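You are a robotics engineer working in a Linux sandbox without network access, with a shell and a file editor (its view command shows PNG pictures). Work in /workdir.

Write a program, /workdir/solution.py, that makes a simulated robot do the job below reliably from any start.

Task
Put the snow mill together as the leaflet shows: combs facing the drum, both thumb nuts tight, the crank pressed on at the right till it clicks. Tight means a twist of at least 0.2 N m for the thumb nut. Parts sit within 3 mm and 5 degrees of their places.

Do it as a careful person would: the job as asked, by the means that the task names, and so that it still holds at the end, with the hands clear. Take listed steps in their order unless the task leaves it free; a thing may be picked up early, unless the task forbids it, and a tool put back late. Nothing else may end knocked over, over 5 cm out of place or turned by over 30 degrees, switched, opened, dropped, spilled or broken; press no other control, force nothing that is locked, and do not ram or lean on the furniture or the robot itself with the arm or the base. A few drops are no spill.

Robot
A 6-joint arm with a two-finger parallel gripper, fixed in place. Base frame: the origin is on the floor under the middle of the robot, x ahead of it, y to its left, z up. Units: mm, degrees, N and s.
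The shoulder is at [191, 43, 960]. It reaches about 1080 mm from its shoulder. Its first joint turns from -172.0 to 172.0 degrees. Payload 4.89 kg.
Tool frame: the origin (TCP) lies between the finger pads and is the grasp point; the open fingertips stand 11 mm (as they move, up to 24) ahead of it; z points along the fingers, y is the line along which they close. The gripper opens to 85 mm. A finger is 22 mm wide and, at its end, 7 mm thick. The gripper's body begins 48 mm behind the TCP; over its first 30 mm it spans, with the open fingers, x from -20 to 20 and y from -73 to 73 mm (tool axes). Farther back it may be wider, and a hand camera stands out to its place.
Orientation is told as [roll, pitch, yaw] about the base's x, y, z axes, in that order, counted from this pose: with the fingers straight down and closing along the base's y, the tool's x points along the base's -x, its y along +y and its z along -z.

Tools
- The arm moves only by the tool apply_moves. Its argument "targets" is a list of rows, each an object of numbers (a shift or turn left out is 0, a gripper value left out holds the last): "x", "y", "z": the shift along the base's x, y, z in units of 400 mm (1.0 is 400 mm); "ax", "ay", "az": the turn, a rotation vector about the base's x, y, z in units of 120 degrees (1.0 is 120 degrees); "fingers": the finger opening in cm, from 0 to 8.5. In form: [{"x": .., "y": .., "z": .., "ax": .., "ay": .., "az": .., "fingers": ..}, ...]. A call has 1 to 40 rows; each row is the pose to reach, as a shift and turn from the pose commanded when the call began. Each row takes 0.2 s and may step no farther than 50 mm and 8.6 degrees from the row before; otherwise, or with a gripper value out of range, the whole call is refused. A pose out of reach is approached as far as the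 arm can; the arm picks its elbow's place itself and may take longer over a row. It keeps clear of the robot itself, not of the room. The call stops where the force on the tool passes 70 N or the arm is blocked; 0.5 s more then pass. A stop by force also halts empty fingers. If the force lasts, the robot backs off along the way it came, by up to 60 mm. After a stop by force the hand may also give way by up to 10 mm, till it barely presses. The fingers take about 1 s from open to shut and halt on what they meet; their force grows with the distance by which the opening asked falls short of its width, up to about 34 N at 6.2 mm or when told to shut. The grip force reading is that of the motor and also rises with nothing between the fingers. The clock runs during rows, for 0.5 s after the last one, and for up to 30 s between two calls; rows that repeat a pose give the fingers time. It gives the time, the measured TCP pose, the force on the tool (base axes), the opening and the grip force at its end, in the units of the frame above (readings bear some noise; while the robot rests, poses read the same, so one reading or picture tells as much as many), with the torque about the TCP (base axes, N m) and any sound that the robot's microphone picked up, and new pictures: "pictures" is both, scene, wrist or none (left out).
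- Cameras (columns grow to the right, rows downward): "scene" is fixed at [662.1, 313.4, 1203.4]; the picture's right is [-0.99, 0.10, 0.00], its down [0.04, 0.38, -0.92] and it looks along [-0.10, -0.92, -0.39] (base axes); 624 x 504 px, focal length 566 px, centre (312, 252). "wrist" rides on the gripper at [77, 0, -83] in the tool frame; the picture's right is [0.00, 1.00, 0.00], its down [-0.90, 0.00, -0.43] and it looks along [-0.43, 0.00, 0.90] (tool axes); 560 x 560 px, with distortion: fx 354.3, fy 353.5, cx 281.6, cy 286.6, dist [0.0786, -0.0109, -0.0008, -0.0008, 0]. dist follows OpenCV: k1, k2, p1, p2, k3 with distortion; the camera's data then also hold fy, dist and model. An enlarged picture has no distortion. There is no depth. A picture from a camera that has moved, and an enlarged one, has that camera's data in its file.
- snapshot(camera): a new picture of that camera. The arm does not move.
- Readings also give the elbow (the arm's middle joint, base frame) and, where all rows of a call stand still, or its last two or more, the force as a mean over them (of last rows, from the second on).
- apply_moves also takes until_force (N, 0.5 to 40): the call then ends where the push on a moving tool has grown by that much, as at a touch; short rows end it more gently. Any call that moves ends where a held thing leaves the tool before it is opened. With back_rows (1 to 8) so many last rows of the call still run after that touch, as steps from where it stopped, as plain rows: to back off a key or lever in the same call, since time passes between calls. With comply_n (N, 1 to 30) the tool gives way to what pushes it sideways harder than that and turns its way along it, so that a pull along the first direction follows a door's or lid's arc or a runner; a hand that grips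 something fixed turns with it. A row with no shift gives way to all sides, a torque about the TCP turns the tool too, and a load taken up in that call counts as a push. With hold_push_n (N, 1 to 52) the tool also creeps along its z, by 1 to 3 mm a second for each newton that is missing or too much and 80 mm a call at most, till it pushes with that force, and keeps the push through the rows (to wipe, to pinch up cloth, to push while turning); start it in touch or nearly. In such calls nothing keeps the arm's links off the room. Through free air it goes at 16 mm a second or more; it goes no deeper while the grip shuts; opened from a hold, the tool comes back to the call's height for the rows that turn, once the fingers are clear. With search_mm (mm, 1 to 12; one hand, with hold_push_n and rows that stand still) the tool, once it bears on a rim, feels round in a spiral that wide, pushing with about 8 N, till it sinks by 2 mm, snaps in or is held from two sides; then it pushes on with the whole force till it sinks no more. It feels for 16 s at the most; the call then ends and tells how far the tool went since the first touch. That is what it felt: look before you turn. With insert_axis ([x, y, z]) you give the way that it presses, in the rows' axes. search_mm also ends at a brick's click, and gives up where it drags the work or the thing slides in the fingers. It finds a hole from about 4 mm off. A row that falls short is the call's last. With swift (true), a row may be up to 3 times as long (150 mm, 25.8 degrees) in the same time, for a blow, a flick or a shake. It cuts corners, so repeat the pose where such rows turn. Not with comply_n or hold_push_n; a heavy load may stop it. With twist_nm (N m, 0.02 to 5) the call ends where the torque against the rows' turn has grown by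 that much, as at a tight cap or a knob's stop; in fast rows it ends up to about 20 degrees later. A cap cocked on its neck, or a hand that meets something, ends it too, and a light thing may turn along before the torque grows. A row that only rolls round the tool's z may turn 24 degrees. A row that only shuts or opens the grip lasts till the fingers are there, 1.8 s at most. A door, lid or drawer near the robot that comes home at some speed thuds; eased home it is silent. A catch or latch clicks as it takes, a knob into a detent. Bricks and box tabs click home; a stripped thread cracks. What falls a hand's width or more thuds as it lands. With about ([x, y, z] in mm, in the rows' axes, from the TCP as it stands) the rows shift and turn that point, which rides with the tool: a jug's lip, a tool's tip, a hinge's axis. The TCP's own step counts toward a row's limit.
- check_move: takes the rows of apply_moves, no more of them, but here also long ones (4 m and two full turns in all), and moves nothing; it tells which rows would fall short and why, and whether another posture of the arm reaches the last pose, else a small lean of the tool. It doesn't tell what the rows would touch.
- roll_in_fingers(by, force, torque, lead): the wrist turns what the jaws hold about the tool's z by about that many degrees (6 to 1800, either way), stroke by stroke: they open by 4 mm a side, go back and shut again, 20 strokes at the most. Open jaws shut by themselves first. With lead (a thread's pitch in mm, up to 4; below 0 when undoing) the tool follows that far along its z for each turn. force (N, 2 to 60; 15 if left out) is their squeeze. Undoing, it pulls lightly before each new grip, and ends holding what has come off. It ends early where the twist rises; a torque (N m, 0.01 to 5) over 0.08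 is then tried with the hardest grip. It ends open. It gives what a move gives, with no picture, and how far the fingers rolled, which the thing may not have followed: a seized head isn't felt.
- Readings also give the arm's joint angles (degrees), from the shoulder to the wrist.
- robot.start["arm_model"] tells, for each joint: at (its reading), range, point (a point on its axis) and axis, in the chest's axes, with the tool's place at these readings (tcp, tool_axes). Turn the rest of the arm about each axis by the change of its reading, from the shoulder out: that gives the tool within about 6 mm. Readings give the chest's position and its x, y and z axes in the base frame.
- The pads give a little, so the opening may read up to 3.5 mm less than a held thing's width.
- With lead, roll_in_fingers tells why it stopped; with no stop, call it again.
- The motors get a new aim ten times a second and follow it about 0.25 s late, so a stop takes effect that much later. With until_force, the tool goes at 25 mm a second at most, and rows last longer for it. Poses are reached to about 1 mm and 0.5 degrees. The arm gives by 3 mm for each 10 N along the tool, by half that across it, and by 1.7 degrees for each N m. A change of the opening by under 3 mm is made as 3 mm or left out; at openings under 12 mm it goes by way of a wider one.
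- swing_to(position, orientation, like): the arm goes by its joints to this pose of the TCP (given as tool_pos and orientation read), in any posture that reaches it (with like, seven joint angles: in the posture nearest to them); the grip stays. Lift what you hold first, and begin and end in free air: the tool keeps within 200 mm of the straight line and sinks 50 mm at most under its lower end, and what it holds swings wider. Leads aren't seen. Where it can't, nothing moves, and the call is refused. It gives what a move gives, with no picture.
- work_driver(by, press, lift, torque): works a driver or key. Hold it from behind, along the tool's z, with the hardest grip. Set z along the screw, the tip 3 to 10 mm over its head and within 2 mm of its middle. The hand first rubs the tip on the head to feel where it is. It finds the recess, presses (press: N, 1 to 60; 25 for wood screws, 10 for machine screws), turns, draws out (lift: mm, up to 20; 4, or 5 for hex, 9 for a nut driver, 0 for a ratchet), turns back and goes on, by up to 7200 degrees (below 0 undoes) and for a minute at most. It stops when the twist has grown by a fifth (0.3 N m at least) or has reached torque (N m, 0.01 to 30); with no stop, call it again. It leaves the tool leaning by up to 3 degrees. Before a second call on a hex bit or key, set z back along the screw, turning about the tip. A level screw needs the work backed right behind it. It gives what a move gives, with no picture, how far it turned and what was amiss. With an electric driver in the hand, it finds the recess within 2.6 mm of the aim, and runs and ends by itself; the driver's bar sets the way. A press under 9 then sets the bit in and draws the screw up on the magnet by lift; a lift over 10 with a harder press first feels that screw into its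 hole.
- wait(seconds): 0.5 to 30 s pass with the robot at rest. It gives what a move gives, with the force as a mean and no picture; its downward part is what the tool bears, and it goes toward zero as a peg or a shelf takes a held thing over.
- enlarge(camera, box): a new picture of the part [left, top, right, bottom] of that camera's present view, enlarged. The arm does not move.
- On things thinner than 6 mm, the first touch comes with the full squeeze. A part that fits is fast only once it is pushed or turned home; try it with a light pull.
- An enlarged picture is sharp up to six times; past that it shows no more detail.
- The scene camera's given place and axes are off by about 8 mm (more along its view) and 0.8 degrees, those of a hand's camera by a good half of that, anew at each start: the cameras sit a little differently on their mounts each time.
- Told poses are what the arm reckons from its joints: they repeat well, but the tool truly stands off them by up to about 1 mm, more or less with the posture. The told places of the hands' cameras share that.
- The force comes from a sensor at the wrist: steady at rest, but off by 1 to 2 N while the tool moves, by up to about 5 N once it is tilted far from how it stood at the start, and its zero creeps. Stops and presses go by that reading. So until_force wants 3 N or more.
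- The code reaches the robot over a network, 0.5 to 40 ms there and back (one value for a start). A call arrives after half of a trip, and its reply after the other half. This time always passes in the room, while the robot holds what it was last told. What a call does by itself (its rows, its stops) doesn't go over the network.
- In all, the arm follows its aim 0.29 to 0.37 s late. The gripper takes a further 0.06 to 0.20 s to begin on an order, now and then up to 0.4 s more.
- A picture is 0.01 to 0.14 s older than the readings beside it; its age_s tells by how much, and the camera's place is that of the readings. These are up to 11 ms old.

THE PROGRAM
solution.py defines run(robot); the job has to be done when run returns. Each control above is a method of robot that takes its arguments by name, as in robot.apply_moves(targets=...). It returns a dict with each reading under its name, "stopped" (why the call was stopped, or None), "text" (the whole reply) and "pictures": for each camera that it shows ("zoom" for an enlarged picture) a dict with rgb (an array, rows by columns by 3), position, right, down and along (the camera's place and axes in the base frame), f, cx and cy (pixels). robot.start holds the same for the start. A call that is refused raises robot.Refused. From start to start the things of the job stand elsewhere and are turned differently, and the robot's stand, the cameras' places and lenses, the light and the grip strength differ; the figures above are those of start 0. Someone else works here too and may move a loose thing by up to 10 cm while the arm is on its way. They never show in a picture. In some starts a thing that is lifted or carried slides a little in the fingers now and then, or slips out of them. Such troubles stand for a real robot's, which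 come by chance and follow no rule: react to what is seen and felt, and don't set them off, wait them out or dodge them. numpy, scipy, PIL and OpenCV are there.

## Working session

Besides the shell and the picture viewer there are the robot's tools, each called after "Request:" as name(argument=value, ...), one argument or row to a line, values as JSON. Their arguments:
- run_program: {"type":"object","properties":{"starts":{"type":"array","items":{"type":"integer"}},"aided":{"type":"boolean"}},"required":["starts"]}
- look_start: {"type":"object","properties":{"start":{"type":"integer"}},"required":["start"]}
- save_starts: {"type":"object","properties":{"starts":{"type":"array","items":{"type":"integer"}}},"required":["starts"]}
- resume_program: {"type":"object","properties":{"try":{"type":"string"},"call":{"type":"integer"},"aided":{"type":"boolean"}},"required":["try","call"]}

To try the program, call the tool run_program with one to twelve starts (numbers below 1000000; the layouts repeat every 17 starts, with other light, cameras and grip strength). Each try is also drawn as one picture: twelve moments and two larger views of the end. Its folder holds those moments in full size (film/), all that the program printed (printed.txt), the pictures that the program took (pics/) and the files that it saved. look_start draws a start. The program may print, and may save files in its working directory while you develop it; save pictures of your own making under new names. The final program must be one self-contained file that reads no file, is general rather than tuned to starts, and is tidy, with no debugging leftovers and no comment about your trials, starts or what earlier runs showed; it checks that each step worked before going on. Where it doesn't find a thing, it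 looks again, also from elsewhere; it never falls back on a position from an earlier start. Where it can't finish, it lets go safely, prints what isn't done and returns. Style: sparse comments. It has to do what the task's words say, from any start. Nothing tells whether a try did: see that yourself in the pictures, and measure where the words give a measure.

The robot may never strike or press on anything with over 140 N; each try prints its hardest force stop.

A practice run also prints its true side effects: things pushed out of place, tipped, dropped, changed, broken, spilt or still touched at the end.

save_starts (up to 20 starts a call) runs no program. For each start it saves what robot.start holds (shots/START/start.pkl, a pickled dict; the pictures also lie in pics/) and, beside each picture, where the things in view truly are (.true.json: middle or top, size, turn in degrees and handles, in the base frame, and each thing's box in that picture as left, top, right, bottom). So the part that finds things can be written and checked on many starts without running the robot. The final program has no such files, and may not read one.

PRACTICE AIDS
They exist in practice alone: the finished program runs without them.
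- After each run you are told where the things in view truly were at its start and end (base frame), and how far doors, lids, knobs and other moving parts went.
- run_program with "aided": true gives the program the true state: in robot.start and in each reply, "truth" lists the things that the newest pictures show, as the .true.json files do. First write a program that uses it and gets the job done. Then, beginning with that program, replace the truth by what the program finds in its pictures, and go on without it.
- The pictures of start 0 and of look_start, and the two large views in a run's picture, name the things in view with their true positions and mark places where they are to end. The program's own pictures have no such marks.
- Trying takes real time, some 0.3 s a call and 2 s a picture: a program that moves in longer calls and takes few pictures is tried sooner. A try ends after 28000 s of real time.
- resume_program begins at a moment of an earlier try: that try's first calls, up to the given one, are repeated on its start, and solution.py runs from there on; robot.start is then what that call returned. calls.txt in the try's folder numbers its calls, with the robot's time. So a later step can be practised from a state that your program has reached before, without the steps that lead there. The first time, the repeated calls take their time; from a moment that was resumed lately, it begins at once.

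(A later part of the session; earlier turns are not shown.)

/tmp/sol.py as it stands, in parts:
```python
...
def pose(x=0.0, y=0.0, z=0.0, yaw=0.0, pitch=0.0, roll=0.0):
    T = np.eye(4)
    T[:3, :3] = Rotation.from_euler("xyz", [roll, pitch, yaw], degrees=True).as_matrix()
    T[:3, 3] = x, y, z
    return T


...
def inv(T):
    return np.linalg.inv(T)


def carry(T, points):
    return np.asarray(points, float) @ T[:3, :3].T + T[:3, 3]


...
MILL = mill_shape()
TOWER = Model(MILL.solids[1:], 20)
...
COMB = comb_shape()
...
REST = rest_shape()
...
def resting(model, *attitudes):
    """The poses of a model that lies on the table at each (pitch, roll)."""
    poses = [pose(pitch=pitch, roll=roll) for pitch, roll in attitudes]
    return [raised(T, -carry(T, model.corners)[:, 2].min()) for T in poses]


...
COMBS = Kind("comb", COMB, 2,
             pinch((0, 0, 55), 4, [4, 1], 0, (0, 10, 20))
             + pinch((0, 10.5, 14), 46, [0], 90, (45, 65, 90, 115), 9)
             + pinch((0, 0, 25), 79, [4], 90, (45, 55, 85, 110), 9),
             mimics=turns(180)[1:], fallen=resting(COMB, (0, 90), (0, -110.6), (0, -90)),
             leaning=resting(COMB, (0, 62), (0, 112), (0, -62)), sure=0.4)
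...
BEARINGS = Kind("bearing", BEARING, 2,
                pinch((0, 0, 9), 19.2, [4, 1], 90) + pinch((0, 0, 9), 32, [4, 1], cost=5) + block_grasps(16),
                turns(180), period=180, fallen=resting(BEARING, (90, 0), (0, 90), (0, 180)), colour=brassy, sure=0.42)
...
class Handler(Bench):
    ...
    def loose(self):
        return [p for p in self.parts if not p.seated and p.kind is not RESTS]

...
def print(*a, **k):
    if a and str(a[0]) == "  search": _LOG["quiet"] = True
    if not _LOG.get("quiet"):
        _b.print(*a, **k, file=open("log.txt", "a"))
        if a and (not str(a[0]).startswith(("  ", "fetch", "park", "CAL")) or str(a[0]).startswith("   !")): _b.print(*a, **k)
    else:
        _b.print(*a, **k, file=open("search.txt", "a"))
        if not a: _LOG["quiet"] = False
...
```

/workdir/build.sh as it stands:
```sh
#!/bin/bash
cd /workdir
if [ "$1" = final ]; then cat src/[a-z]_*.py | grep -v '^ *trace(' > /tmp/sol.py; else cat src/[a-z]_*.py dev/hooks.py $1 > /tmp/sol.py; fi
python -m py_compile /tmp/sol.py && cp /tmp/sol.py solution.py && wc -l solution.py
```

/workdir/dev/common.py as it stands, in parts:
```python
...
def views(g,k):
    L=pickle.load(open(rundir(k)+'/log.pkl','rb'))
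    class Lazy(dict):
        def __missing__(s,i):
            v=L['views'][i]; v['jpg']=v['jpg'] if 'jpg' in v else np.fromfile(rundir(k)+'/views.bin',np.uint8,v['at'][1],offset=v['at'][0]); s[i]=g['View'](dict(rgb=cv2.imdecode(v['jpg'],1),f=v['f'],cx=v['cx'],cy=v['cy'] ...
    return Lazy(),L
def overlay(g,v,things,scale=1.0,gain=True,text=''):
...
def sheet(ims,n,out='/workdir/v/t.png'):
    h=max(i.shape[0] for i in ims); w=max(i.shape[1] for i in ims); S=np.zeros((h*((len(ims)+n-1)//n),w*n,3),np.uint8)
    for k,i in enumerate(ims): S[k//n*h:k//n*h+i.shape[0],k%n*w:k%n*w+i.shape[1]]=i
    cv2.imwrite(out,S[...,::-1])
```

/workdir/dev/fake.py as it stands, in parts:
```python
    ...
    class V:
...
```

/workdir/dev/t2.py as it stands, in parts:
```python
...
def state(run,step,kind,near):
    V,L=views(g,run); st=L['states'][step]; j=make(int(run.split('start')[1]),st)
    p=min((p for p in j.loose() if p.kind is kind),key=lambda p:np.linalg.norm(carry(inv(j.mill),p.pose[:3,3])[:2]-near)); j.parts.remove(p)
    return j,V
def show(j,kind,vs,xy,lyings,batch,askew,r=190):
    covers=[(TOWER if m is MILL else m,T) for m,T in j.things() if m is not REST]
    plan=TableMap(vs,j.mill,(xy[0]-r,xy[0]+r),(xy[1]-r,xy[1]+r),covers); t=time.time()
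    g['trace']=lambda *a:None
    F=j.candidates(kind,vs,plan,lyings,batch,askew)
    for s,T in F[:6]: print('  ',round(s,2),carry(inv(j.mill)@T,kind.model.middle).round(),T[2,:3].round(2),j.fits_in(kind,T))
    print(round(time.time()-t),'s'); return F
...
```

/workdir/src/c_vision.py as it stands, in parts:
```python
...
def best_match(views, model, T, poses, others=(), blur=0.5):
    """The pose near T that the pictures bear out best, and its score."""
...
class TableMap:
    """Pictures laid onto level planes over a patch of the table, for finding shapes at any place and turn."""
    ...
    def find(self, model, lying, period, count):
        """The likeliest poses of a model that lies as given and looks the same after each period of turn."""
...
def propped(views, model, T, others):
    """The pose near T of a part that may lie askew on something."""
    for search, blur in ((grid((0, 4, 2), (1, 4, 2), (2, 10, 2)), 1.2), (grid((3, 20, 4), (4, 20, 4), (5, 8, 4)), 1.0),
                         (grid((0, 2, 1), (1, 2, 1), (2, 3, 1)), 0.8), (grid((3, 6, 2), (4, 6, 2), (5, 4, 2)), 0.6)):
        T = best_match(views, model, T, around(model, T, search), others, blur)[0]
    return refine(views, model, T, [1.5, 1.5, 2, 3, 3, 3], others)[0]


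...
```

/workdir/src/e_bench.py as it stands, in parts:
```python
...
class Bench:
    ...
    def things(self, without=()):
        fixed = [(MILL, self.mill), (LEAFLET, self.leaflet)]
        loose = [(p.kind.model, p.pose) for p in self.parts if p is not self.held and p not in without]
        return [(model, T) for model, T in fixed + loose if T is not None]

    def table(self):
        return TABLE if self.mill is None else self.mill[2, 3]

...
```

```bash
cd /workdir/dev; cat t2.py; echo ------; cat common.py; echo -----; cat crop.py; echo ----; cat hooks.py; echo ----; cat drop.py; echo ----; cat redrop.py; cat ../src/b_models.py
```

```text
from fake import *
import fake
def state(run,step,kind,near):
    V,L=views(g,run); st=L['states'][step]; j=make(int(run.split('start')[1]),st)
    p=min((p for p in j.loose() if p.kind is kind),key=lambda p:np.linalg.norm(carry(inv(j.mill),p.pose[:3,3])[:2]-near)); j.parts.remove(p)
    return j,V
def show(j,kind,vs,xy,lyings,batch,askew,r=190):
    covers=[(TOWER if m is MILL else m,T) for m,T in j.things() if m is not REST]
    plan=TableMap(vs,j.mill,(xy[0]-r,xy[0]+r),(xy[1]-r,xy[1]+r),covers); t=time.time()
    g['trace']=lambda *a:None
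    F=j.candidates(kind,vs,plan,lyings,batch,askew)
    for s,T in F[:6]: print('  ',round(s,2),carry(inv(j.mill)@T,kind.model.middle).round(),T[2,:3].round(2),j.fits_in(kind,T))
    print(round(time.time()-t),'s'); return F
if __name__=='__main__':
    j,V=state('036_start210',0,COMBS,(20,-170))
    show(j,COMBS,[V[19],V[20]],(74,-221),(*COMBS.attitudes,*COMBS.leaning),slice(40),3)
    show(j,COMBS,[V[19],V[20]],(74,-221),(*COMBS.attitudes,*COMBS.leaning,*resting(COMB,(12,0),(-12,0))),slice(40),3)
    j,V=state('036_start204',6,DRUMS,(200,-220))
    for extra in ([],[pose(z=44,pitch=25),pose(z=44,pitch=-25)]):
        show(j,DRUMS,[V[75],V[76]],(165,-232),(*DRUMS.attitudes,*DRUMS.leaning,*extra),slice(40),3)
        show(j,DRUMS,[V[i] for i in range(77,81)],(184,-227),(*DRUMS.attitudes,*DRUMS.leaning,*extra),slice(10),5,110)
------
import sys,pickle,json,time,glob
def load(files='abc'):
    g={'trace':print}
    exec(compile(''.join(open(f).read() for f in sorted(glob.glob('/workdir/src/[%s]_*.py'%files))),'sol','exec'),g); return g
import numpy as np, cv2
np.set_printoptions(suppress=True,linewidth=190,precision=2)
def rundir(k):
    return sorted(glob.glob(f'/workdir/runs/*{k}'))[-1]
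def views(g,k):
    L=pickle.load(open(rundir(k)+'/log.pkl','rb'))
    class Lazy(dict):
        def __missing__(s,i):
            v=L['views'][i]; v['jpg']=v['jpg'] if 'jpg' in v else np.fromfile(rundir(k)+'/views.bin',np.uint8,v['at'][1],offset=v['at'][0]); s[i]=g['View'](dict(rgb=cv2.imdecode(v['jpg'],1),f=v['f'],cx=v['cx'],cy=v['cy']),v['camera'],v['tool'],v['width']); s[i].id=i; return s[i]
    return Lazy(),L
def overlay(g,v,things,scale=1.0,gain=True,text=''):
    im=v.rgb.astype(np.float32)
    if gain: im=255*(im/max(60,np.percentile(im,99.5))).clip(0,1)**.75
    im=cv2.resize(np.uint8(im),None,fx=scale,fy=scale,interpolation=cv2.INTER_CUBIC if scale>1 else cv2.INTER_AREA)
    for k,(m,T,*c) in enumerate(things):
        o=g['Outline'](v,m,T,hand=m not in [x[0] for x in v.hand()])
        if len(o.points):
            for p in (o.project(g['inv'](v.camera)@T)[0]+.5)*scale: im[int(p[1]),int(p[0])]=c[0] if c else (255,0,255)
    cv2.putText(im,text,(4,14),0,.45,(255,255,0)); return im
def sheet(ims,n,out='/workdir/v/t.png'):
    h=max(i.shape[0] for i in ims); w=max(i.shape[1] for i in ims); S=np.zeros((h*((len(ims)+n-1)//n),w*n,3),np.uint8)
    for k,i in enumerate(ims): S[k//n*h:k//n*h+i.shape[0],k%n*w:k%n*w+i.shape[1]]=i
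    cv2.imwrite(out,S[...,::-1])
-----
# crop.py cols RUN:view:x:y ... crops around a point of the mill frame
from fake import *
ims=[]
for a in sys.argv[2:]:
    run,i,x,y=a.split(':'); V,L=views(g,run); v=V[int(i)]; pt=carry(L['states'][0]['mill'],[float(x),float(y),20])
    s=1.5/(v.f/np.linalg.norm(v.camera[:3,3]-pt)); im=overlay(g,v,[],s); x,y=np.clip(v.pixel(pt)*s-170,0,max(0,len(im)-340)).astype(int); im=im[y:y+340,x:x+340].copy(); cv2.putText(im,a[9:],(4,14),0,.45,(255,255,0)); ims.append(im)
sheet(ims,int(sys.argv[1]))
----


# ---- dev hooks
import sys as _sys, pickle as _pickle, time as _time, traceback as _tb, builtins as _b
np.set_printoptions(suppress=True, linewidth=200, precision=2)
_LOG = {"views": [], "fits": [], "states": [], "calls": 0}
def print(*a, **k):
    if a and str(a[0]) == "  search": _LOG["quiet"] = True
    if not _LOG.get("quiet"):
        _b.print(*a, **k, file=open("log.txt", "a"))
        if a and (not str(a[0]).startswith(("  ", "fetch", "park", "CAL")) or str(a[0]).startswith("   !")): _b.print(*a, **k)
    else:
        _b.print(*a, **k, file=open("search.txt", "a"))
        if not a: _LOG["quiet"] = False
def trace(*a): print(*a)
def _put(b):
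    with open("views.bin", "ab") as f: at = f.tell(); f.write(b.tobytes())
    return at, len(b)
_View = View.__init__
def _init(self, picture, camera, tool=None, width=None):
    _View(self, picture, camera, tool, width)
    self.id = len(_LOG["views"])
    _LOG["views"].append(dict(at=_put(cv2.imencode(".png", self.rgb)[1]), f=picture["f"], cx=picture["cx"], cy=picture["cy"], camera=camera, tool=tool, width=width))
View.__init__ = _init
_refine = refine
def refine(views, model, T, *a, **k):
    out = _refine(views, model, T, *a, **k)
    name = next((n for n, v in globals().items() if v is model), None)
    _LOG["fits"].append(([(v.id, v.camera) for v in views], name, T, out[0], out[1]))
    return out
class _Count:
    def __init__(self, robot): self._r = robot
    def __getattr__(self, n):
        v = getattr(self._r, n)
        if n in ("start", "Refused"): return v
        def f(*a, **k):
            _LOG["calls"] += 1
            try: r = v(*a, **k)
            except self._r.Refused as e: _LOG["said"] = "refused " + str(e); print("   ~ refused", n, str(e)[:200]); raise
            if n == "check_move": _LOG["said"] = r["text"].replace("\n", " ")
            return r
        return f
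_run = run
def run(robot):
    t = _time.process_time()
    try:
        _run(_Count(robot))
    except Exception:
        e = _sys.exc_info(); print("FAILED", repr(e[1]), [(f.name, f.lineno) for f in _tb.extract_tb(e[2])][1:])
    finally:
        print("cpu", round(_time.process_time() - t))
        _pickle.dump(_LOG, open("log.pkl", "wb"))
def _finit(self, *a):
    Exception.__init__(self, *a); print("   !", *a, f"(call {_LOG['calls']}, view {len(_LOG['views'])})")
Failed.__init__ = _finit
_note = Arm.note
def _nnote(self, reply):
    skip = ("text", "time_s", "tool_pos", "orientation", "force", "moment", "width", "grip_force", "joint angles", "elbow", "pictures", "mean force", "chest position", "chest axes", "arm_model", "truth", "joints allow a turn about the tool's z of")
    extra = {k: v for k, v in reply.items() if k not in skip and v and not k.startswith("stopped in") and "changed by as much as was asked" not in str(v)}
    if extra: print("   ~", reply["time_s"], _LOG["calls"], str(extra)[:300])
    return _note(self, reply)
Arm.note = _nnote
_cp = Arm.can_pass
def _ncp(self, poses):
    ok = _cp(self, poses)
    if not ok: print("   cannot pass", _LOG["calls"], _LOG.get("said", "")[:400])
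    return ok
Arm.can_pass = _ncp
_attempt = Job.attempt
def _nattempt(self, step, *a):
    if self.mill is not None and self.parts:
        _LOG["states"].append(dict(call=_LOG["calls"], mill=self.mill, leaflet=self.leaflet, mount=self.arm.mount, ground=self.ground,
                                   parts=[(p.kind.name, p.pose, p.seated) for p in self.parts]))
        print("  == step", len(_LOG["states"]) - 1, "call", _LOG["calls"], "view", len(_LOG["views"]))
    return _attempt(self, step, *a)
Job.attempt = _nattempt
----

# ---- dev: drops parts on purpose
_D = dict(armed=False, rng=None, truth={}, kind=None, step=0)
_KINDS = None
_P = 0.5
_enl = Arm.picture
_getattr = _Count.__getattr__
def _ga(self, n):
    v = _getattr(self, n)
    if n != "enlarge": return v
    def f(*a, **k):
        r = v(*a, **k)
        for t in r.get("truth") or []: _D["truth"][(t["name"], tuple(t["centre"]))] = t
        return r
    return f
_Count.__getattr__ = _ga
_travel = Bench.travel
def _ntravel(self, goal):
    if self.held and _D["armed"] and (_KINDS is None or self.held.kind.name in _KINDS):
        _D["armed"] = False; rng = _D["rng"]; arm = self.arm
        path = self.kin.path([arm.tool, *next(p for p in self.routes(goal) if arm.can_pass(p))], 44)
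        k = int(rng.integers(min(len(path), 10)) if rng.random() < 0.7 else rng.integers(len(path)))
        T = path[k]; n = k
        if k > 6: arm.go(*path[:k - 6], step=44); path = path[k - 6:]; k = 6
        rows = arm.rows(self.kin.path([arm.tool, *path[:k + 2]], 48, 8))
        rows[min(k, len(rows) - 1)]["fingers"] = min(8.5, arm.width / 10 + 0.8)
        arm.note(self.robot.apply_moves(targets=rows)); arm.grip(0)
        _D["kind"] = self.held.kind; _D["truth"] = {}
        print("  DROP", self.held.kind.name, "row", n, "at", carry(inv(self.mill) @ T @ self.hold, self.held.kind.model.middle).round(), "height", round(self.height(T, arm.width, self.load())), "call", _LOG["calls"], "view", len(_LOG["views"]))
        raise Failed("dropped")
    return _travel(self, goal)
Bench.travel = _ntravel
_fa = Bench.find_again
def _nfa(self, point):
    _fa(self, point); k = _D["kind"]
    if k:
        for t in _D["truth"].values():
            if t["name"].endswith(k.name): print("  TRUE", carry(inv(self.mill), t["centre"]).round(), {a: t[a] for a in t if a in ("size", "tilt", "yaw")})
        for p in self.loose():
            if p.kind is k: print("  EST ", carry(inv(self.mill) @ p.pose, k.model.middle).round(), "up", p.pose[2, :3].round(1))
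        _D["kind"] = None
Bench.find_again = _nfa
_att2 = Job.attempt
def _natt2(self, step, *a):
    if _D["rng"] is None: _D["rng"] = np.random.default_rng(int(abs(self.robot.start["pictures"]["wrist"]["f"]) * 1000))
    _D["armed"] = _D["rng"].random() < _P
    try: _att2(self, step, *a)
    except Stuck as f:
        print("SKIPPED step", len(_LOG["states"]) - 1, f)
        for k in KINDS: k.count = sum(p.kind is k for p in self.parts)
        self.doubt = None
Job.attempt = _natt2
_bprint = print
def print(*a, **k):
    if a and str(a[0]) == "   !": a = ("  !",) + a[1:]
    _bprint(*a, **k)
----
# redrop.py RUN N [STEPS]: builds a solution.py that goes on after the N-th deliberate drop of that run
from common import *
import subprocess,re
run=rundir(sys.argv[1]); step=0; drops=[]
for l in open(run+'/log.txt'):
    if l.startswith('  == step'): step=int(l.split()[2])
    m=re.match(r'  DROP (.*) row.*at \[(.*)\] height.*call (\d+)',l)
    if m: drops.append((step,m[1],[float(x) for x in m[2].split()],int(m[3])))
step,name,at,call=drops[int(sys.argv[2])]
subprocess.run(['./py','resume.py',sys.argv[1],str(step),str(step+int(sys.argv[3]) if len(sys.argv)>3 else step)],stdout=subprocess.DEVNULL)
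s=open('/tmp/res.py').read()
s=s.replace("    for name, step, *arguments in",f'''    job.doubt = carry(job.mill, {at})
    job.parts.remove(min((p for p in job.loose() if p.kind.name == {name!r}), key=lambda p: np.linalg.norm(p.pose[:3, 3] - job.doubt)))
    for name, step, *arguments in''')
open('/tmp/res.py','w').write(s); subprocess.run(['/workdir/build.sh','/tmp/res.py']); print(name,at,'resume at call',call)


# ---------------------------------------------------------------- the kit
# Each part is drawn as it sits in the mill: x to the right, y to the back, z up.

TABLE = 740.0
SIDES = (1, -1)
OPEN = 85.0
STUD = np.array([38.2, 78.4])


def mill_shape():
    parts = [box(-74, 74, -94, 63.8, 0, 5.8, weight=0.5), box(-46.7, 46.7, 44.7, 49.5, 5.8, 72, weight=0.5)]
    for s in SIDES:
        parts += [box(-40.2, 40.2, s * 34, s * 46, 70.7, 120), box(s * 40.2, s * 52.1, -46, 46, 70.7, 84),
                  box(s * 46.7, s * 53.7, -49.5, 49.5, 5.8, 72, weight=0.5),
                  box(s * 25.8, s * 50.7, s * 46, s * 90.5, 109.3, 120, weight=0.4),
                  rod(2.95, 120, 134.6, s * STUD), box(s * 41, s * 46, -62.1, 44.7, 60.7, 66.4, weight=0.5)]
        for t in SIDES:
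            parts += [box(s * 40.2, s * 52.1, t * 12.7, t * 46, 84, 120),
                      box(s * 36.2, s * 40.2, t * 24.6, t * 28.4, 70.7, 116.9, weight=0.3)]
    return Model(parts, 2.5)


def block_shape(height, groove_up):
    """A bearing or a keeper: an H that straddles the wall, with a groove for the shaft."""
    def level(outline):
        return [(y, z if groove_up else height - z) for y, z in outline]

    def wing(t, y):
        return [(t * 5.4, 0), (t * (y - 1), 0), (t * y, 1), (t * y, height - 1),
                (t * (y - 1), height), (t * 5.4, height)]

    floor = height - (5.25 if groove_up else 4.3)
    parts = [Prism(level([(-2.7, 0), (2.7, 0), (2.7, floor), (-2.7, floor)]), -9.6, 9.6, 0)]
    for t in SIDES:
        parts += [Prism(level([(t * 2.7, 0), (t * 5.4, 0), (t * 5.4, floor + 2.6), (t * 2.7, floor)]), -9.6, 9.6, 0),
                  Prism(wing(t, 12.1), -6.6, 6.6, 0)]
        parts += [Prism(wing(t, 16), s * 6.6, s * 9.6, 0) for s in SIDES]
    return Model(parts, 1.0)


def comb_shape():
    tooth = [(2, 0), (17, 0), (17, 19.9), (2, 35.9)]
    return Model([box(-39.5, 39.5, -2, 2, 0, 41), box(-12, 12, -2, 2, 41, 59.9)]
                 + [Prism(tooth, x - 2, x + 2, 0) for x in (-21, -7, 7, 21)], 1.5)


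def hopper_shape():
    parts = []
    for s in SIDES:
        parts += [box(-39, 39, s * 36.3, s * 39, 3.4, 49.7), box(s * 36.3, s * 39, -36.3, 36.3, 3.4, 49.7),
                  box(s * 36.3, s * 56.2, -46, 46, 0, 3.4), box(-36.3, 36.3, s * 36.3, s * 46, 0, 3.4),
                  box(s * 25.1, s * 51.2, s * 46, s * 91.3, 0, 3.4), rod(4, 0, 3.4, s * STUD, hollow=True)]
    return Model(parts, 2.5)


def drum_shape():
    return Model([rod(5, -59.4, 77.3, axis=0), rod(11, -35.5, 35.5, axis=0)]
                 + [rod(16.5, x - 2, x + 2, axis=0, weight=0.15) for x in (-28, -14, 0, 14, 28)], 1.5)


def rest_shape():
    parts = [box(-56, 56, -20, 20, 0, 5)]
    for s in SIDES:
        parts += [box(s * 41.3, s * 51.1, -6.2, 6.2, 5, 28)]
        parts += [box(s * 41.3, s * 51.1, t * 6.2, t * 18, 5, 35) for t in SIDES]
    return Model(parts)


MILL = mill_shape()
TOWER = Model(MILL.solids[1:], 20)
BEARING = block_shape(16.0, True)
KEEPER = block_shape(19.4, False)
COMB = comb_shape()
HOPPER = hopper_shape()
DRUM = drum_shape()
REST = rest_shape()
DRAWER = Model([Prism(bevelled(-44, 44, -44, 44, 4), 0, 51.6, smooth=True),
                Prism(bevelled(-41.2, 41.2, -41.2, 41.2, 3), 0, 51.6, hollow=True),
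                box(-6, 6, -63.6, -44, 13.3, 44.8, weight=0.6)], 2.5)
DRAWER_WALLS = Model([box(-44, 44, s * 41.2, s * 44, 0, 51.6) for s in SIDES]
                     + [box(s * 41.2, s * 44, -44, 44, 0, 51.6) for s in SIDES] + DRAWER.solids[1:], 2.5)
SCREEN = Model([box(-44.4, 44.4, -44.4, 44.4, 0, 2.7), box(-19.9, 19.9, -54.5, -44.4, 0, 2.7),
                box(-5.6, 5.6, -68.5, -48.6, 0, 21.7, weight=0.5)], 2.5)
NUT = Model([rod(13.6, 5.8, 19), rod(8, 0, 5.8, weight=0), rod(3.3, 0, 19, hollow=True, weight=2)], 1.0)
LID = Model([box(-41, 41, -41, 41, 8.4, 11), box(-35, 35, -35, 35, 0, 8.4, weight=0.3),
             rod(10.8, 11, 31.5, weight=0.5)], 2.5)
CRANK = Model([rod(11, 0, 23, axis=0), box(17.1, 22.1, 0, 71.8, -6.8, 6.8),
               rod(10.9, 29, 56.5, (64.6, 0), 0, weight=0.4), rod(6.5, 22.1, 59.5, (64.6, 0), 0, weight=0)], 1.5)
LEAFLET = Model([Prism([(0, 0), (164.5, 262.5), (165.5, 262), (1, -0.5)], -209.5, 209.5, 0)], 6.0)


def fingertip(width):
    """How far the fingertips stand ahead of the TCP at this opening."""
    return np.sqrt(57.15 ** 2 - (width / 2 - 5.25) ** 2) - 32.9


@functools.lru_cache(maxsize=None)
def gripper_shape(width):
    y, tip = width / 2, fingertip(width)
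    elbow = (58 + 0.14 * width, -68 - 0.27 * width)
    pad = [(-11, tip - 37.5), (11, tip - 37.5), (11, tip - 2.7), (8.5, tip), (-8.5, tip), (-11, tip - 2.7)]
    parts = [box(-20, 20, -42, 42, -100, -48, weight=0), rod(39, -200, -100, weight=0),
             box(-58, -30, -15, 15, -126, -81, weight=0),
             Prism([(38, -135), (98, -116), (88, -82), (64, -93), (38, -118)], -15, 15, 1, weight=0, clear=True)]
    for s in SIDES:
        link = [(y - 1, tip - 37.5), (y + 16, tip - 36), (y + 33, tip - 46), (elbow[0] + 6, elbow[1]),
                (elbow[0], elbow[1] - 8), (8, -80)]
        parts += [Prism(pad, s * y, s * (y + 6.6), 1),
                  box(-8, 8, s * (y + 6.6), s * (y + 13.5), tip - 38, tip - 6.5, weight=0),
                  Prism([(s * a, b) for a, b in link], -19.5, 19.5, 0, weight=0)]
    return Model(parts, 3.0)


def gripper(width):
    return gripper_shape(round(min(float(width), OPEN) * 5) / 5)
```

View /workdir/runs/037_start210/film.png

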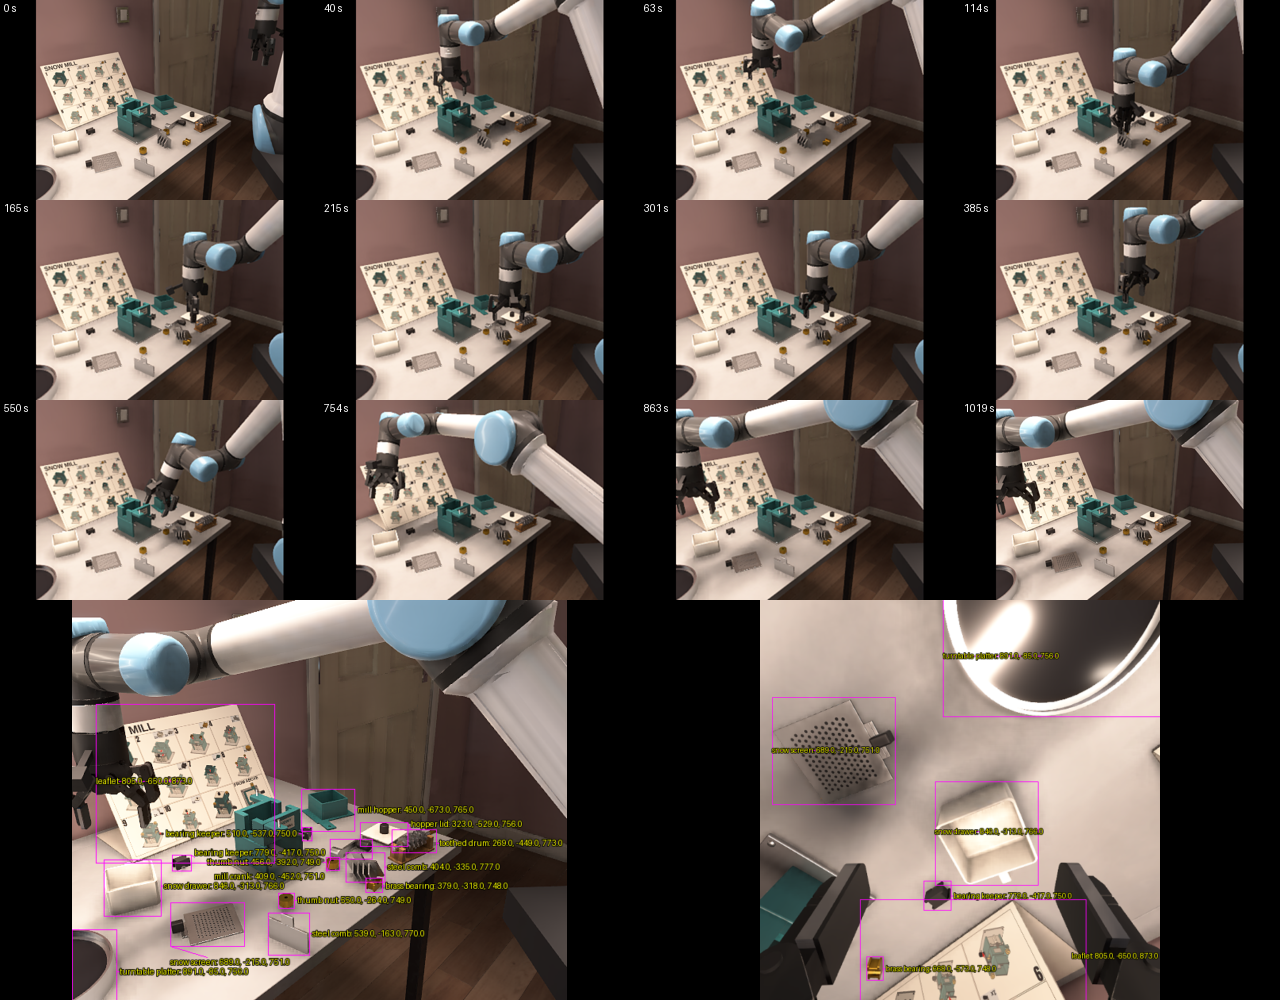

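```bash
cd /workdir/dev; cat fake.py | head -60; cat resume.py; ./py crop.py 4 037_start210:{2,3,4,5,6,7,8,9}:61:-203
```

```text
# geometry-only stand-in for the robot
from common import *
g=load('a-z'); globals().update(g)
import os
mills=pickle.load(open('/workdir/dev/mills.pkl','rb'))
NAMES={'snow screen':SCREENS,'snow drawer':DRAWERS,'brass bearing':BEARINGS,'bearing keeper':KEEPERS,'steel comb':COMBS,'toothed drum':DRUMS,'mill hopper':HOPPERS,'hopper lid':LIDS,'thumb nut':NUTS,'mill crank':CRANKS,'drum rest':RESTS}
LEAF={4:(-42,167,2.3),1:(0,209,0),0:(-7,201,-1),2:(-100,137,-8),3:(-58,198,-1),6:(0,209,0),7:(-68,209,0),12:(14,194,-1.5),13:(-101,147,3),15:(72,164,3.7)}
STATES=pickle.load(open('/workdir/dev/states.pkl','rb')) if os.path.exists('/workdir/dev/states.pkl') else {}
def make(s,st=None):
    class R: start=pickle.load(open(f'/workdir/shots/{s%17}/start.pkl','rb'))
    j=Job(R); st=st or STATES.get(s)
    if st:
        j.mill,j.leaflet=st['mill'],st['leaflet']
        for n,T,z in st['parts']: j.parts.append(Part(next(k for k in KINDS if k.name==n),T)); j.parts[-1].seated=z
    else:
        j.mill=mills[s].copy(); j.mill[2,3]=740
        j.mill=pose(*j.mill[:3,3],heading(j.mill))
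        x,y,a=LEAF.get(s,(0,209,0)); j.leaflet=j.mill@pose(x,y,0,a)
        for n,T in truth(s):
            k=NAMES[n]
            if k is CRANKS: T=shifted(T,[0,0,-10.6])@k.lying
            if not any(p.kind is k and gap(p.pose,T)[0]<5 for p in j.parts): j.parts.append(Part(k,T))
        if not any(p.kind is RESTS for p in j.parts):
            for p in list(j.parts):
                if p.kind is DRUMS: j.parts.append(Part(RESTS,raised(p.pose,-33)))
    j.ground=st['ground'] if st else cv2.convexHull(np.float32([carry(inv(j.mill),p.pose[:3,3])[:2] for p in j.parts]))
    j.reserved=[(RUNWAY,j.mill),(CRANK_ROOM,j.mill)]
    return j
def stub(j):
    a=j.arm; n=[0]
    def follow(poses,step=40,turn=7,**k):
        for T in poses: assert j.kin.reaches(T,0),('unreachable',j.kin.solve(T).spare,j.kin.solve(T).roll)
        a.tool=poses[-1]; a.sounds='snap'
        if 'twist_nm' in k: n[0]+=1; a.reply=dict(stopped='torque' if n[0]%4>1 else None,moment=0); return n[0]%4<2
        return True
    def grip(w):
        a.width=max(0,min(w,85))
        if getattr(j,'want',None) and w<j.want-5: a.width=j.want; j.want=None
        if w==0 and sys._getframe(1).f_code.co_name=='tighten': a.width=25
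    a.follow=follow; a.grip=grip; a.can_pass=lambda p:True; a.rest=lambda *x:None
    j.close_up=lambda *x:None; j.locate=lambda *x:True; j.regard=lambda:None; j.mill_here=lambda:j.mill; j.scene=lambda:None
    pick=j.pick
    def p2(plan): j.want=plan.grasp.width; pick(plan)
    j.pick=p2
    def offset(part,seat,axis=2,move=False): j.inspect(part.kind.model,j.mill@seat,j.things([part]),move); return np.eye(4)
    j.offset=offset
    class V:
        def shows(s,*a): return False
    j.close_up=lambda *x:V()
    push=j.push
    j.push=lambda *x: push(*x)*0
    j.find_again=lambda p:None
    feel=a.feel
    a.feel=lambda T,*x: feel(raised(T,5),*x) and False if sys._getframe(1).f_code.co_name=='drag' and x[0]==4 else feel(T,*x)
    a.tool=shifted(DOWN,carry(j.mill,[0,-100,300])); a.width=85
    return j
def trial(j,label,first=0):
    import io,contextlib,traceback
    t=time.time(); out=io.StringIO(); ok=True
    with contextlib.redirect_stdout(out):
# resume.py RUN FIRST [LAST]: builds a solution.py that goes on from the start of step FIRST of that run
from common import *
import subprocess
L=pickle.load(open(rundir(sys.argv[1])+'/log.pkl','rb')); k=int(sys.argv[2]); last=int(sys.argv[3]) if len(sys.argv)>3 else 99
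st=L['states'][k]; s=int(sys.argv[1].split('start')[1]); w=pickle.load(open(f'/workdir/shots/{s%17}/start.pkl','rb'))['pictures']['wrist']
r=lambda a:'np.array(%s)'%np.asarray(a).tolist()
open('/tmp/res.py','w').write(f'''
def _run(robot):
    robot.start.setdefault("pictures", {{}})["wrist"] = dict(rgb=np.zeros((560, 560, 3)), f={w['f']}, cx={w['cx']}, cy={w['cy']})
    job = Job(robot)
    job.mill, job.leaflet, job.arm.mount, job.ground = {r(st['mill'])}, {r(st['leaflet'])}, {r(st['mount'])}, np.float32({r(st['ground'])})
    job.reserved = [(RUNWAY, job.mill), (CRANK_ROOM, job.mill)]
    for name, T, seated in [{', '.join('(%r, %s, %r)'%(n,r(T),z) for n,T,z in st['parts'])}]:
        job.parts.append(Part(next(k for k in KINDS if k.name == name), T)); job.parts[-1].seated = seated
    for name, step, *arguments in list(job.steps())[{k}:{last+1}]:
        job.attempt(step, *arguments)
''')
subprocess.run(['/workdir/build.sh','/tmp/res.py']); print('resume at call',st['call'])
```

View /workdir/v/t.png

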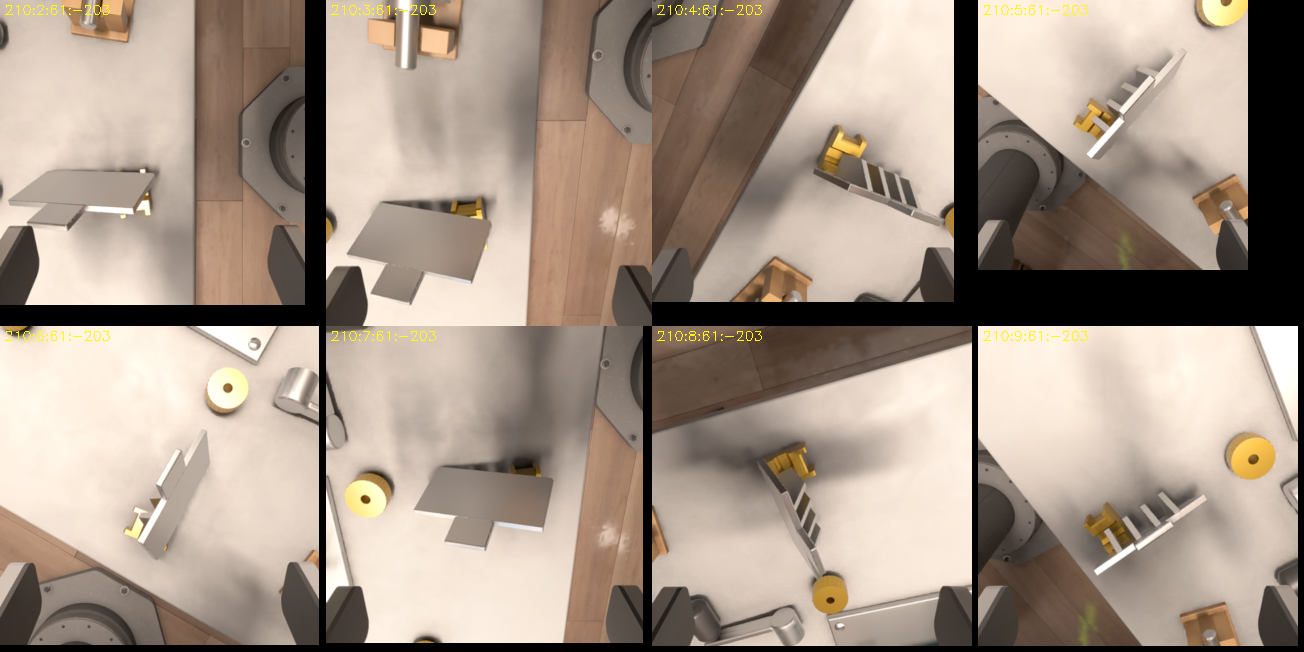

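```bash
cd /workdir/dev; cat > t3.py <<'E'
from t2 import *
j,_=state('036_start210',0,COMBS,(20,-170)); V,L=views(g,'037_start210')
b=min((p for p in j.loose() if p.kind is BEARINGS),key=lambda p:np.linalg.norm(carry(inv(j.mill),p.pose[:3,3])[:2]-(61,-230))); print(carry(inv(j.mill),b.pose[:3,3])); j.parts.remove(b)
ex=resting(COMB,(12,0),(-12,0))
for ids,xy in (((0,1),(74,-221)),((2,3,4,5),(78,-241)),((6,7,8,9),(59,-180))):
    for e in ([],ex):
        print(ids,len(e)); F=show(j,COMBS,[V[i] for i in ids],xy,(*COMBS.attitudes,*COMBS.leaning,*e),slice(10),5,110)
sheet([overlay(g,V[i],[(COMB,F[0][1])]) for i in (6,7,8,9)],2)
E
./py t3.py
```

```text
[  64.33 -233.35    0.42]
(0, 1) 0
   0.47 [  52. -242.   11.] [ 0.01 -0.99 -0.17] True
   0.39 [  48. -245.    5.] [-0.   -0.94 -0.35] True
   0.37 [  -4. -302.    9.] [ 0. -1. -0.] True
   0.37 [  -4. -302.    9.] [ 0. -1. -0.] True
   0.35 [  93. -246.    5.] [-0.   -0.94 -0.35] True
   0.32 [  -2. -302.   19.] [ 0.01 -0.99  0.17] True
2 s
(0, 1) 2
   0.47 [  52. -242.   11.] [ 0.01 -0.99 -0.17] True
   0.39 [  48. -245.    5.] [-0.   -0.94 -0.35] True
   0.37 [  -4. -302.    9.] [ 0. -1. -0.] True
   0.37 [  -4. -302.    9.] [ 0. -1. -0.] True
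   0.35 [  93. -246.    5.] [-0.   -0.94 -0.35] True
   0.32 [  -2. -302.   19.] [ 0.01 -0.99  0.17] True
3 s
(2, 3, 4, 5) 0
   0.29 [  24. -307.   22.] [ 0.   -0.88  0.47] True
   0.29 [  24. -304.   10.] [ 0. -1. -0.] True
   0.26 [  28. -305.   10.] [ 0. -1. -0.] True
   0.26 [  34. -305.    9.] [ 0. -1. -0.] True
   0.24 [  35. -306.   10.] [ 0. -1. -0.] True
   0.22 [  34. -306.   22.] [ 0.   -0.88  0.47] True
3 s
(2, 3, 4, 5) 2
   0.29 [  24. -307.   22.] [ 0.   -0.88  0.47] True
   0.29 [  24. -304.   10.] [ 0. -1. -0.] True
   0.26 [  28. -305.   10.] [ 0. -1. -0.] True
   0.26 [  34. -305.    9.] [ 0. -1. -0.] True
   0.24 [  35. -306.   10.] [ 0. -1. -0.] True
   0.22 [  34. -306.   22.] [ 0.   -0.88  0.47] True
3 s
(6, 7, 8, 9) 0
   0.48 [ 33. -71.  22.] [-0.   -0.88  0.47] True
   0.43 [ 32. -72.  23.] [-0.   -0.88  0.47] True
   0.28 [ 33. -93.  10.] [ 0. -1. -0.] True
   0.24 [ 125. -242.    5.] [-0.   -0.94 -0.35] True
   0.24 [ 124. -242.    5.] [-0.   -0.94 -0.35] True
   0.22 [  33. -129.    5.] [ 0.   -0.94 -0.35] False
3 s
(6, 7, 8, 9) 2
   0.48 [ 33. -71.  22.] [-0.   -0.88  0.47] True
   0.43 [ 32. -72.  23.] [-0.   -0.88  0.47] True
   0.28 [ 33. -93.  10.] [ 0. -1. -0.] True
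   0.24 [ 125. -242.    5.] [-0.   -0.94 -0.35] True
   0.24 [ 124. -242.    5.] [-0.   -0.94 -0.35] True
   0.22 [  33. -129.    5.] [ 0.   -0.94 -0.35] False
4 s
```

View /workdir/v/t.png

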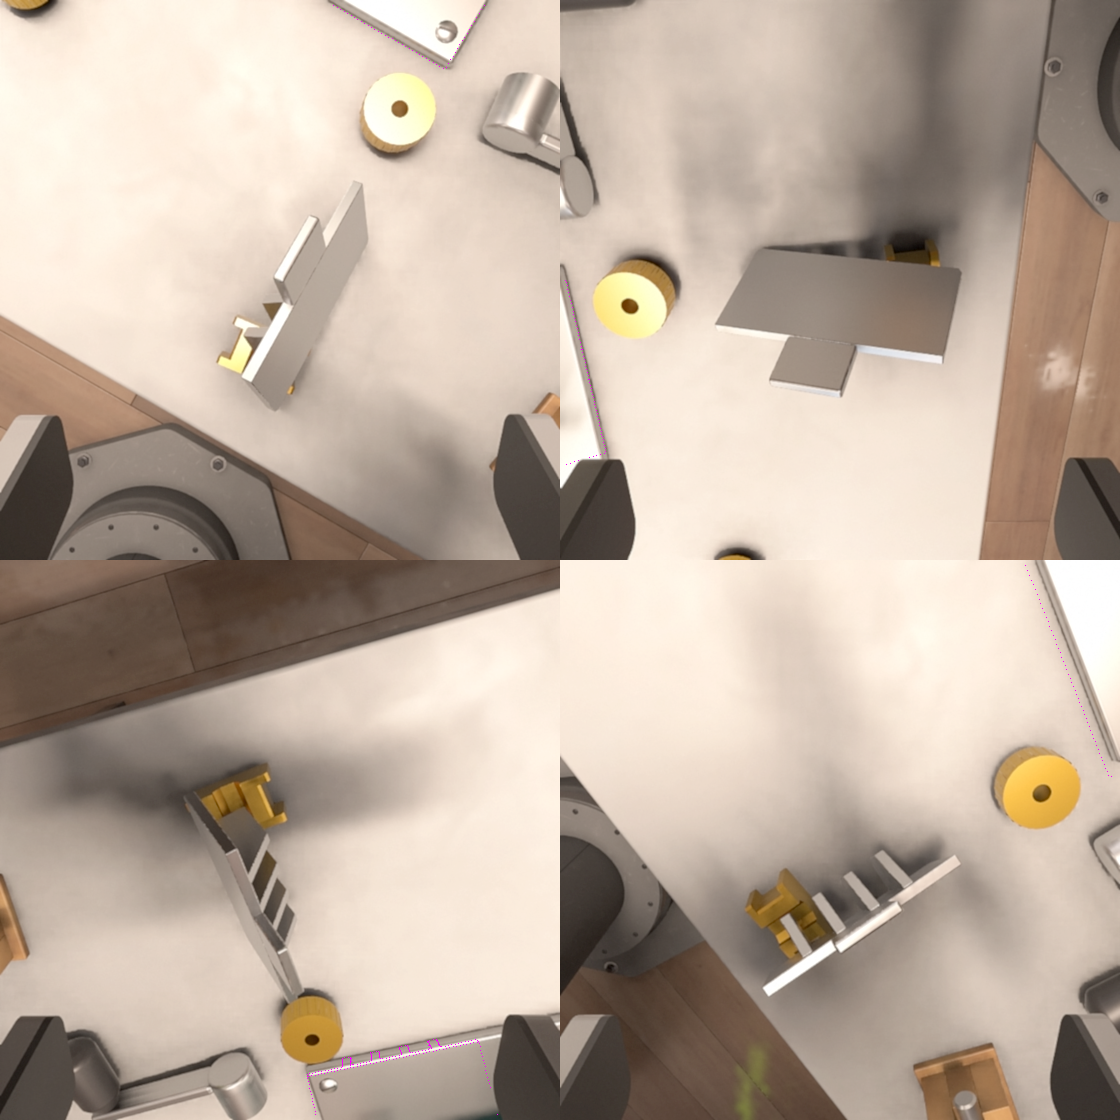

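```bash
cd /workdir/dev; cat > t3.py <<'E'
from t2 import *
j,_=state('036_start210',0,COMBS,(20,-170)); V,L=views(g,'037_start210')
b=min((p for p in j.loose() if p.kind is BEARINGS),key=lambda p:np.linalg.norm(carry(inv(j.mill),p.pose[:3,3])[:2]-(61,-230))); j.parts.remove(b)
vs=[V[i] for i in (6,7,8,9)]; xy=(59,-180); r=110
covers=[(TOWER if m is MILL else m,T) for m,T in j.things() if m is not REST]
plan=TableMap(vs,j.mill,(xy[0]-r,xy[0]+r),(xy[1]-r,xy[1]+r),covers); out=[]; t=time.time()
for p in range(-24,25,6):
    for ro in range(-24,25,6):
        for T in plan.find(COMB,resting(COMB,(p,ro))[0],360,3):
            s=best_match(vs,COMB,T,T[None],j.things(),0.8)[1]; out.append((s,p,ro,T))
print(time.time()-t)
out.sort(key=lambda o:-o[0])
for s,p,ro,T in out[:12]:
    U=propped(vs,COMB,T,j.things()); print(round(s,2),p,ro,carry(inv(j.mill)@T,COMB.middle).round(),'->',round(best_match(vs,COMB,U,U[None],j.things())[1],2),carry(inv(j.mill)@U,COMB.middle).round(),U[2,:3].round(2), carry(U,COMB.corners)[:,2].min()-j.table())
E
./py t3.py
```

```text
6.307220458984375
0.42 18 -24 [  61. -202.   37.] -> 0.65 [  61. -202.   38.] [-0.31 -0.35  0.88] 0.7574008127772913
0.39 18 -24 [  63. -202.   37.] -> 0.65 [  61. -202.   38.] [-0.31 -0.35  0.88] 0.7555025271467457
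0.38 18 -18 [  61. -202.   38.] -> 0.65 [  61. -202.   38.] [-0.31 -0.35  0.88] 0.7560680836432994
0.36 24 -24 [  61. -204.   39.] -> 0.65 [  61. -202.   38.] [-0.31 -0.35  0.88] 0.7437274992971652
0.34 0 18 [ 23. -96.  31.] -> 0.35 [ 19. -93.  25.] [0.   0.34 0.94] -6.367216955823665
0.32 24 -24 [  63. -204.   39.] -> 0.65 [  61. -202.   38.] [-0.31 -0.35  0.88] 0.747464281823909
0.3 12 -24 [  63. -202.   35.] -> 0.65 [  61. -202.   38.] [-0.31 -0.35  0.88] 0.7647988182769723
0.25 18 -6 [  -5. -290.   40.] -> 0.26 [  -2. -287.   30.] [-0.29 -0.12  0.95] -9.094158598386343
0.24 0 24 [  51. -100.   31.] -> 0.22 [ 50. -97.  28.] [0.03 0.42 0.91] -4.73595226114594
0.24 18 -6 [  -5. -288.   40.] -> 0.38 [  -7. -288.   36.] [-0.34 -0.1   0.93] -4.88272648108682
0.22 12 -6 [ -13. -288.   37.] -> 0.25 [  -4. -288.   33.] [-0.21 -0.1   0.97] -4.097598683816273
0.22 12 -6 [  19. -288.   37.] -> 0.27 [  12. -288.   33.] [-0.21 -0.1   0.97] -4.438567997713108
```

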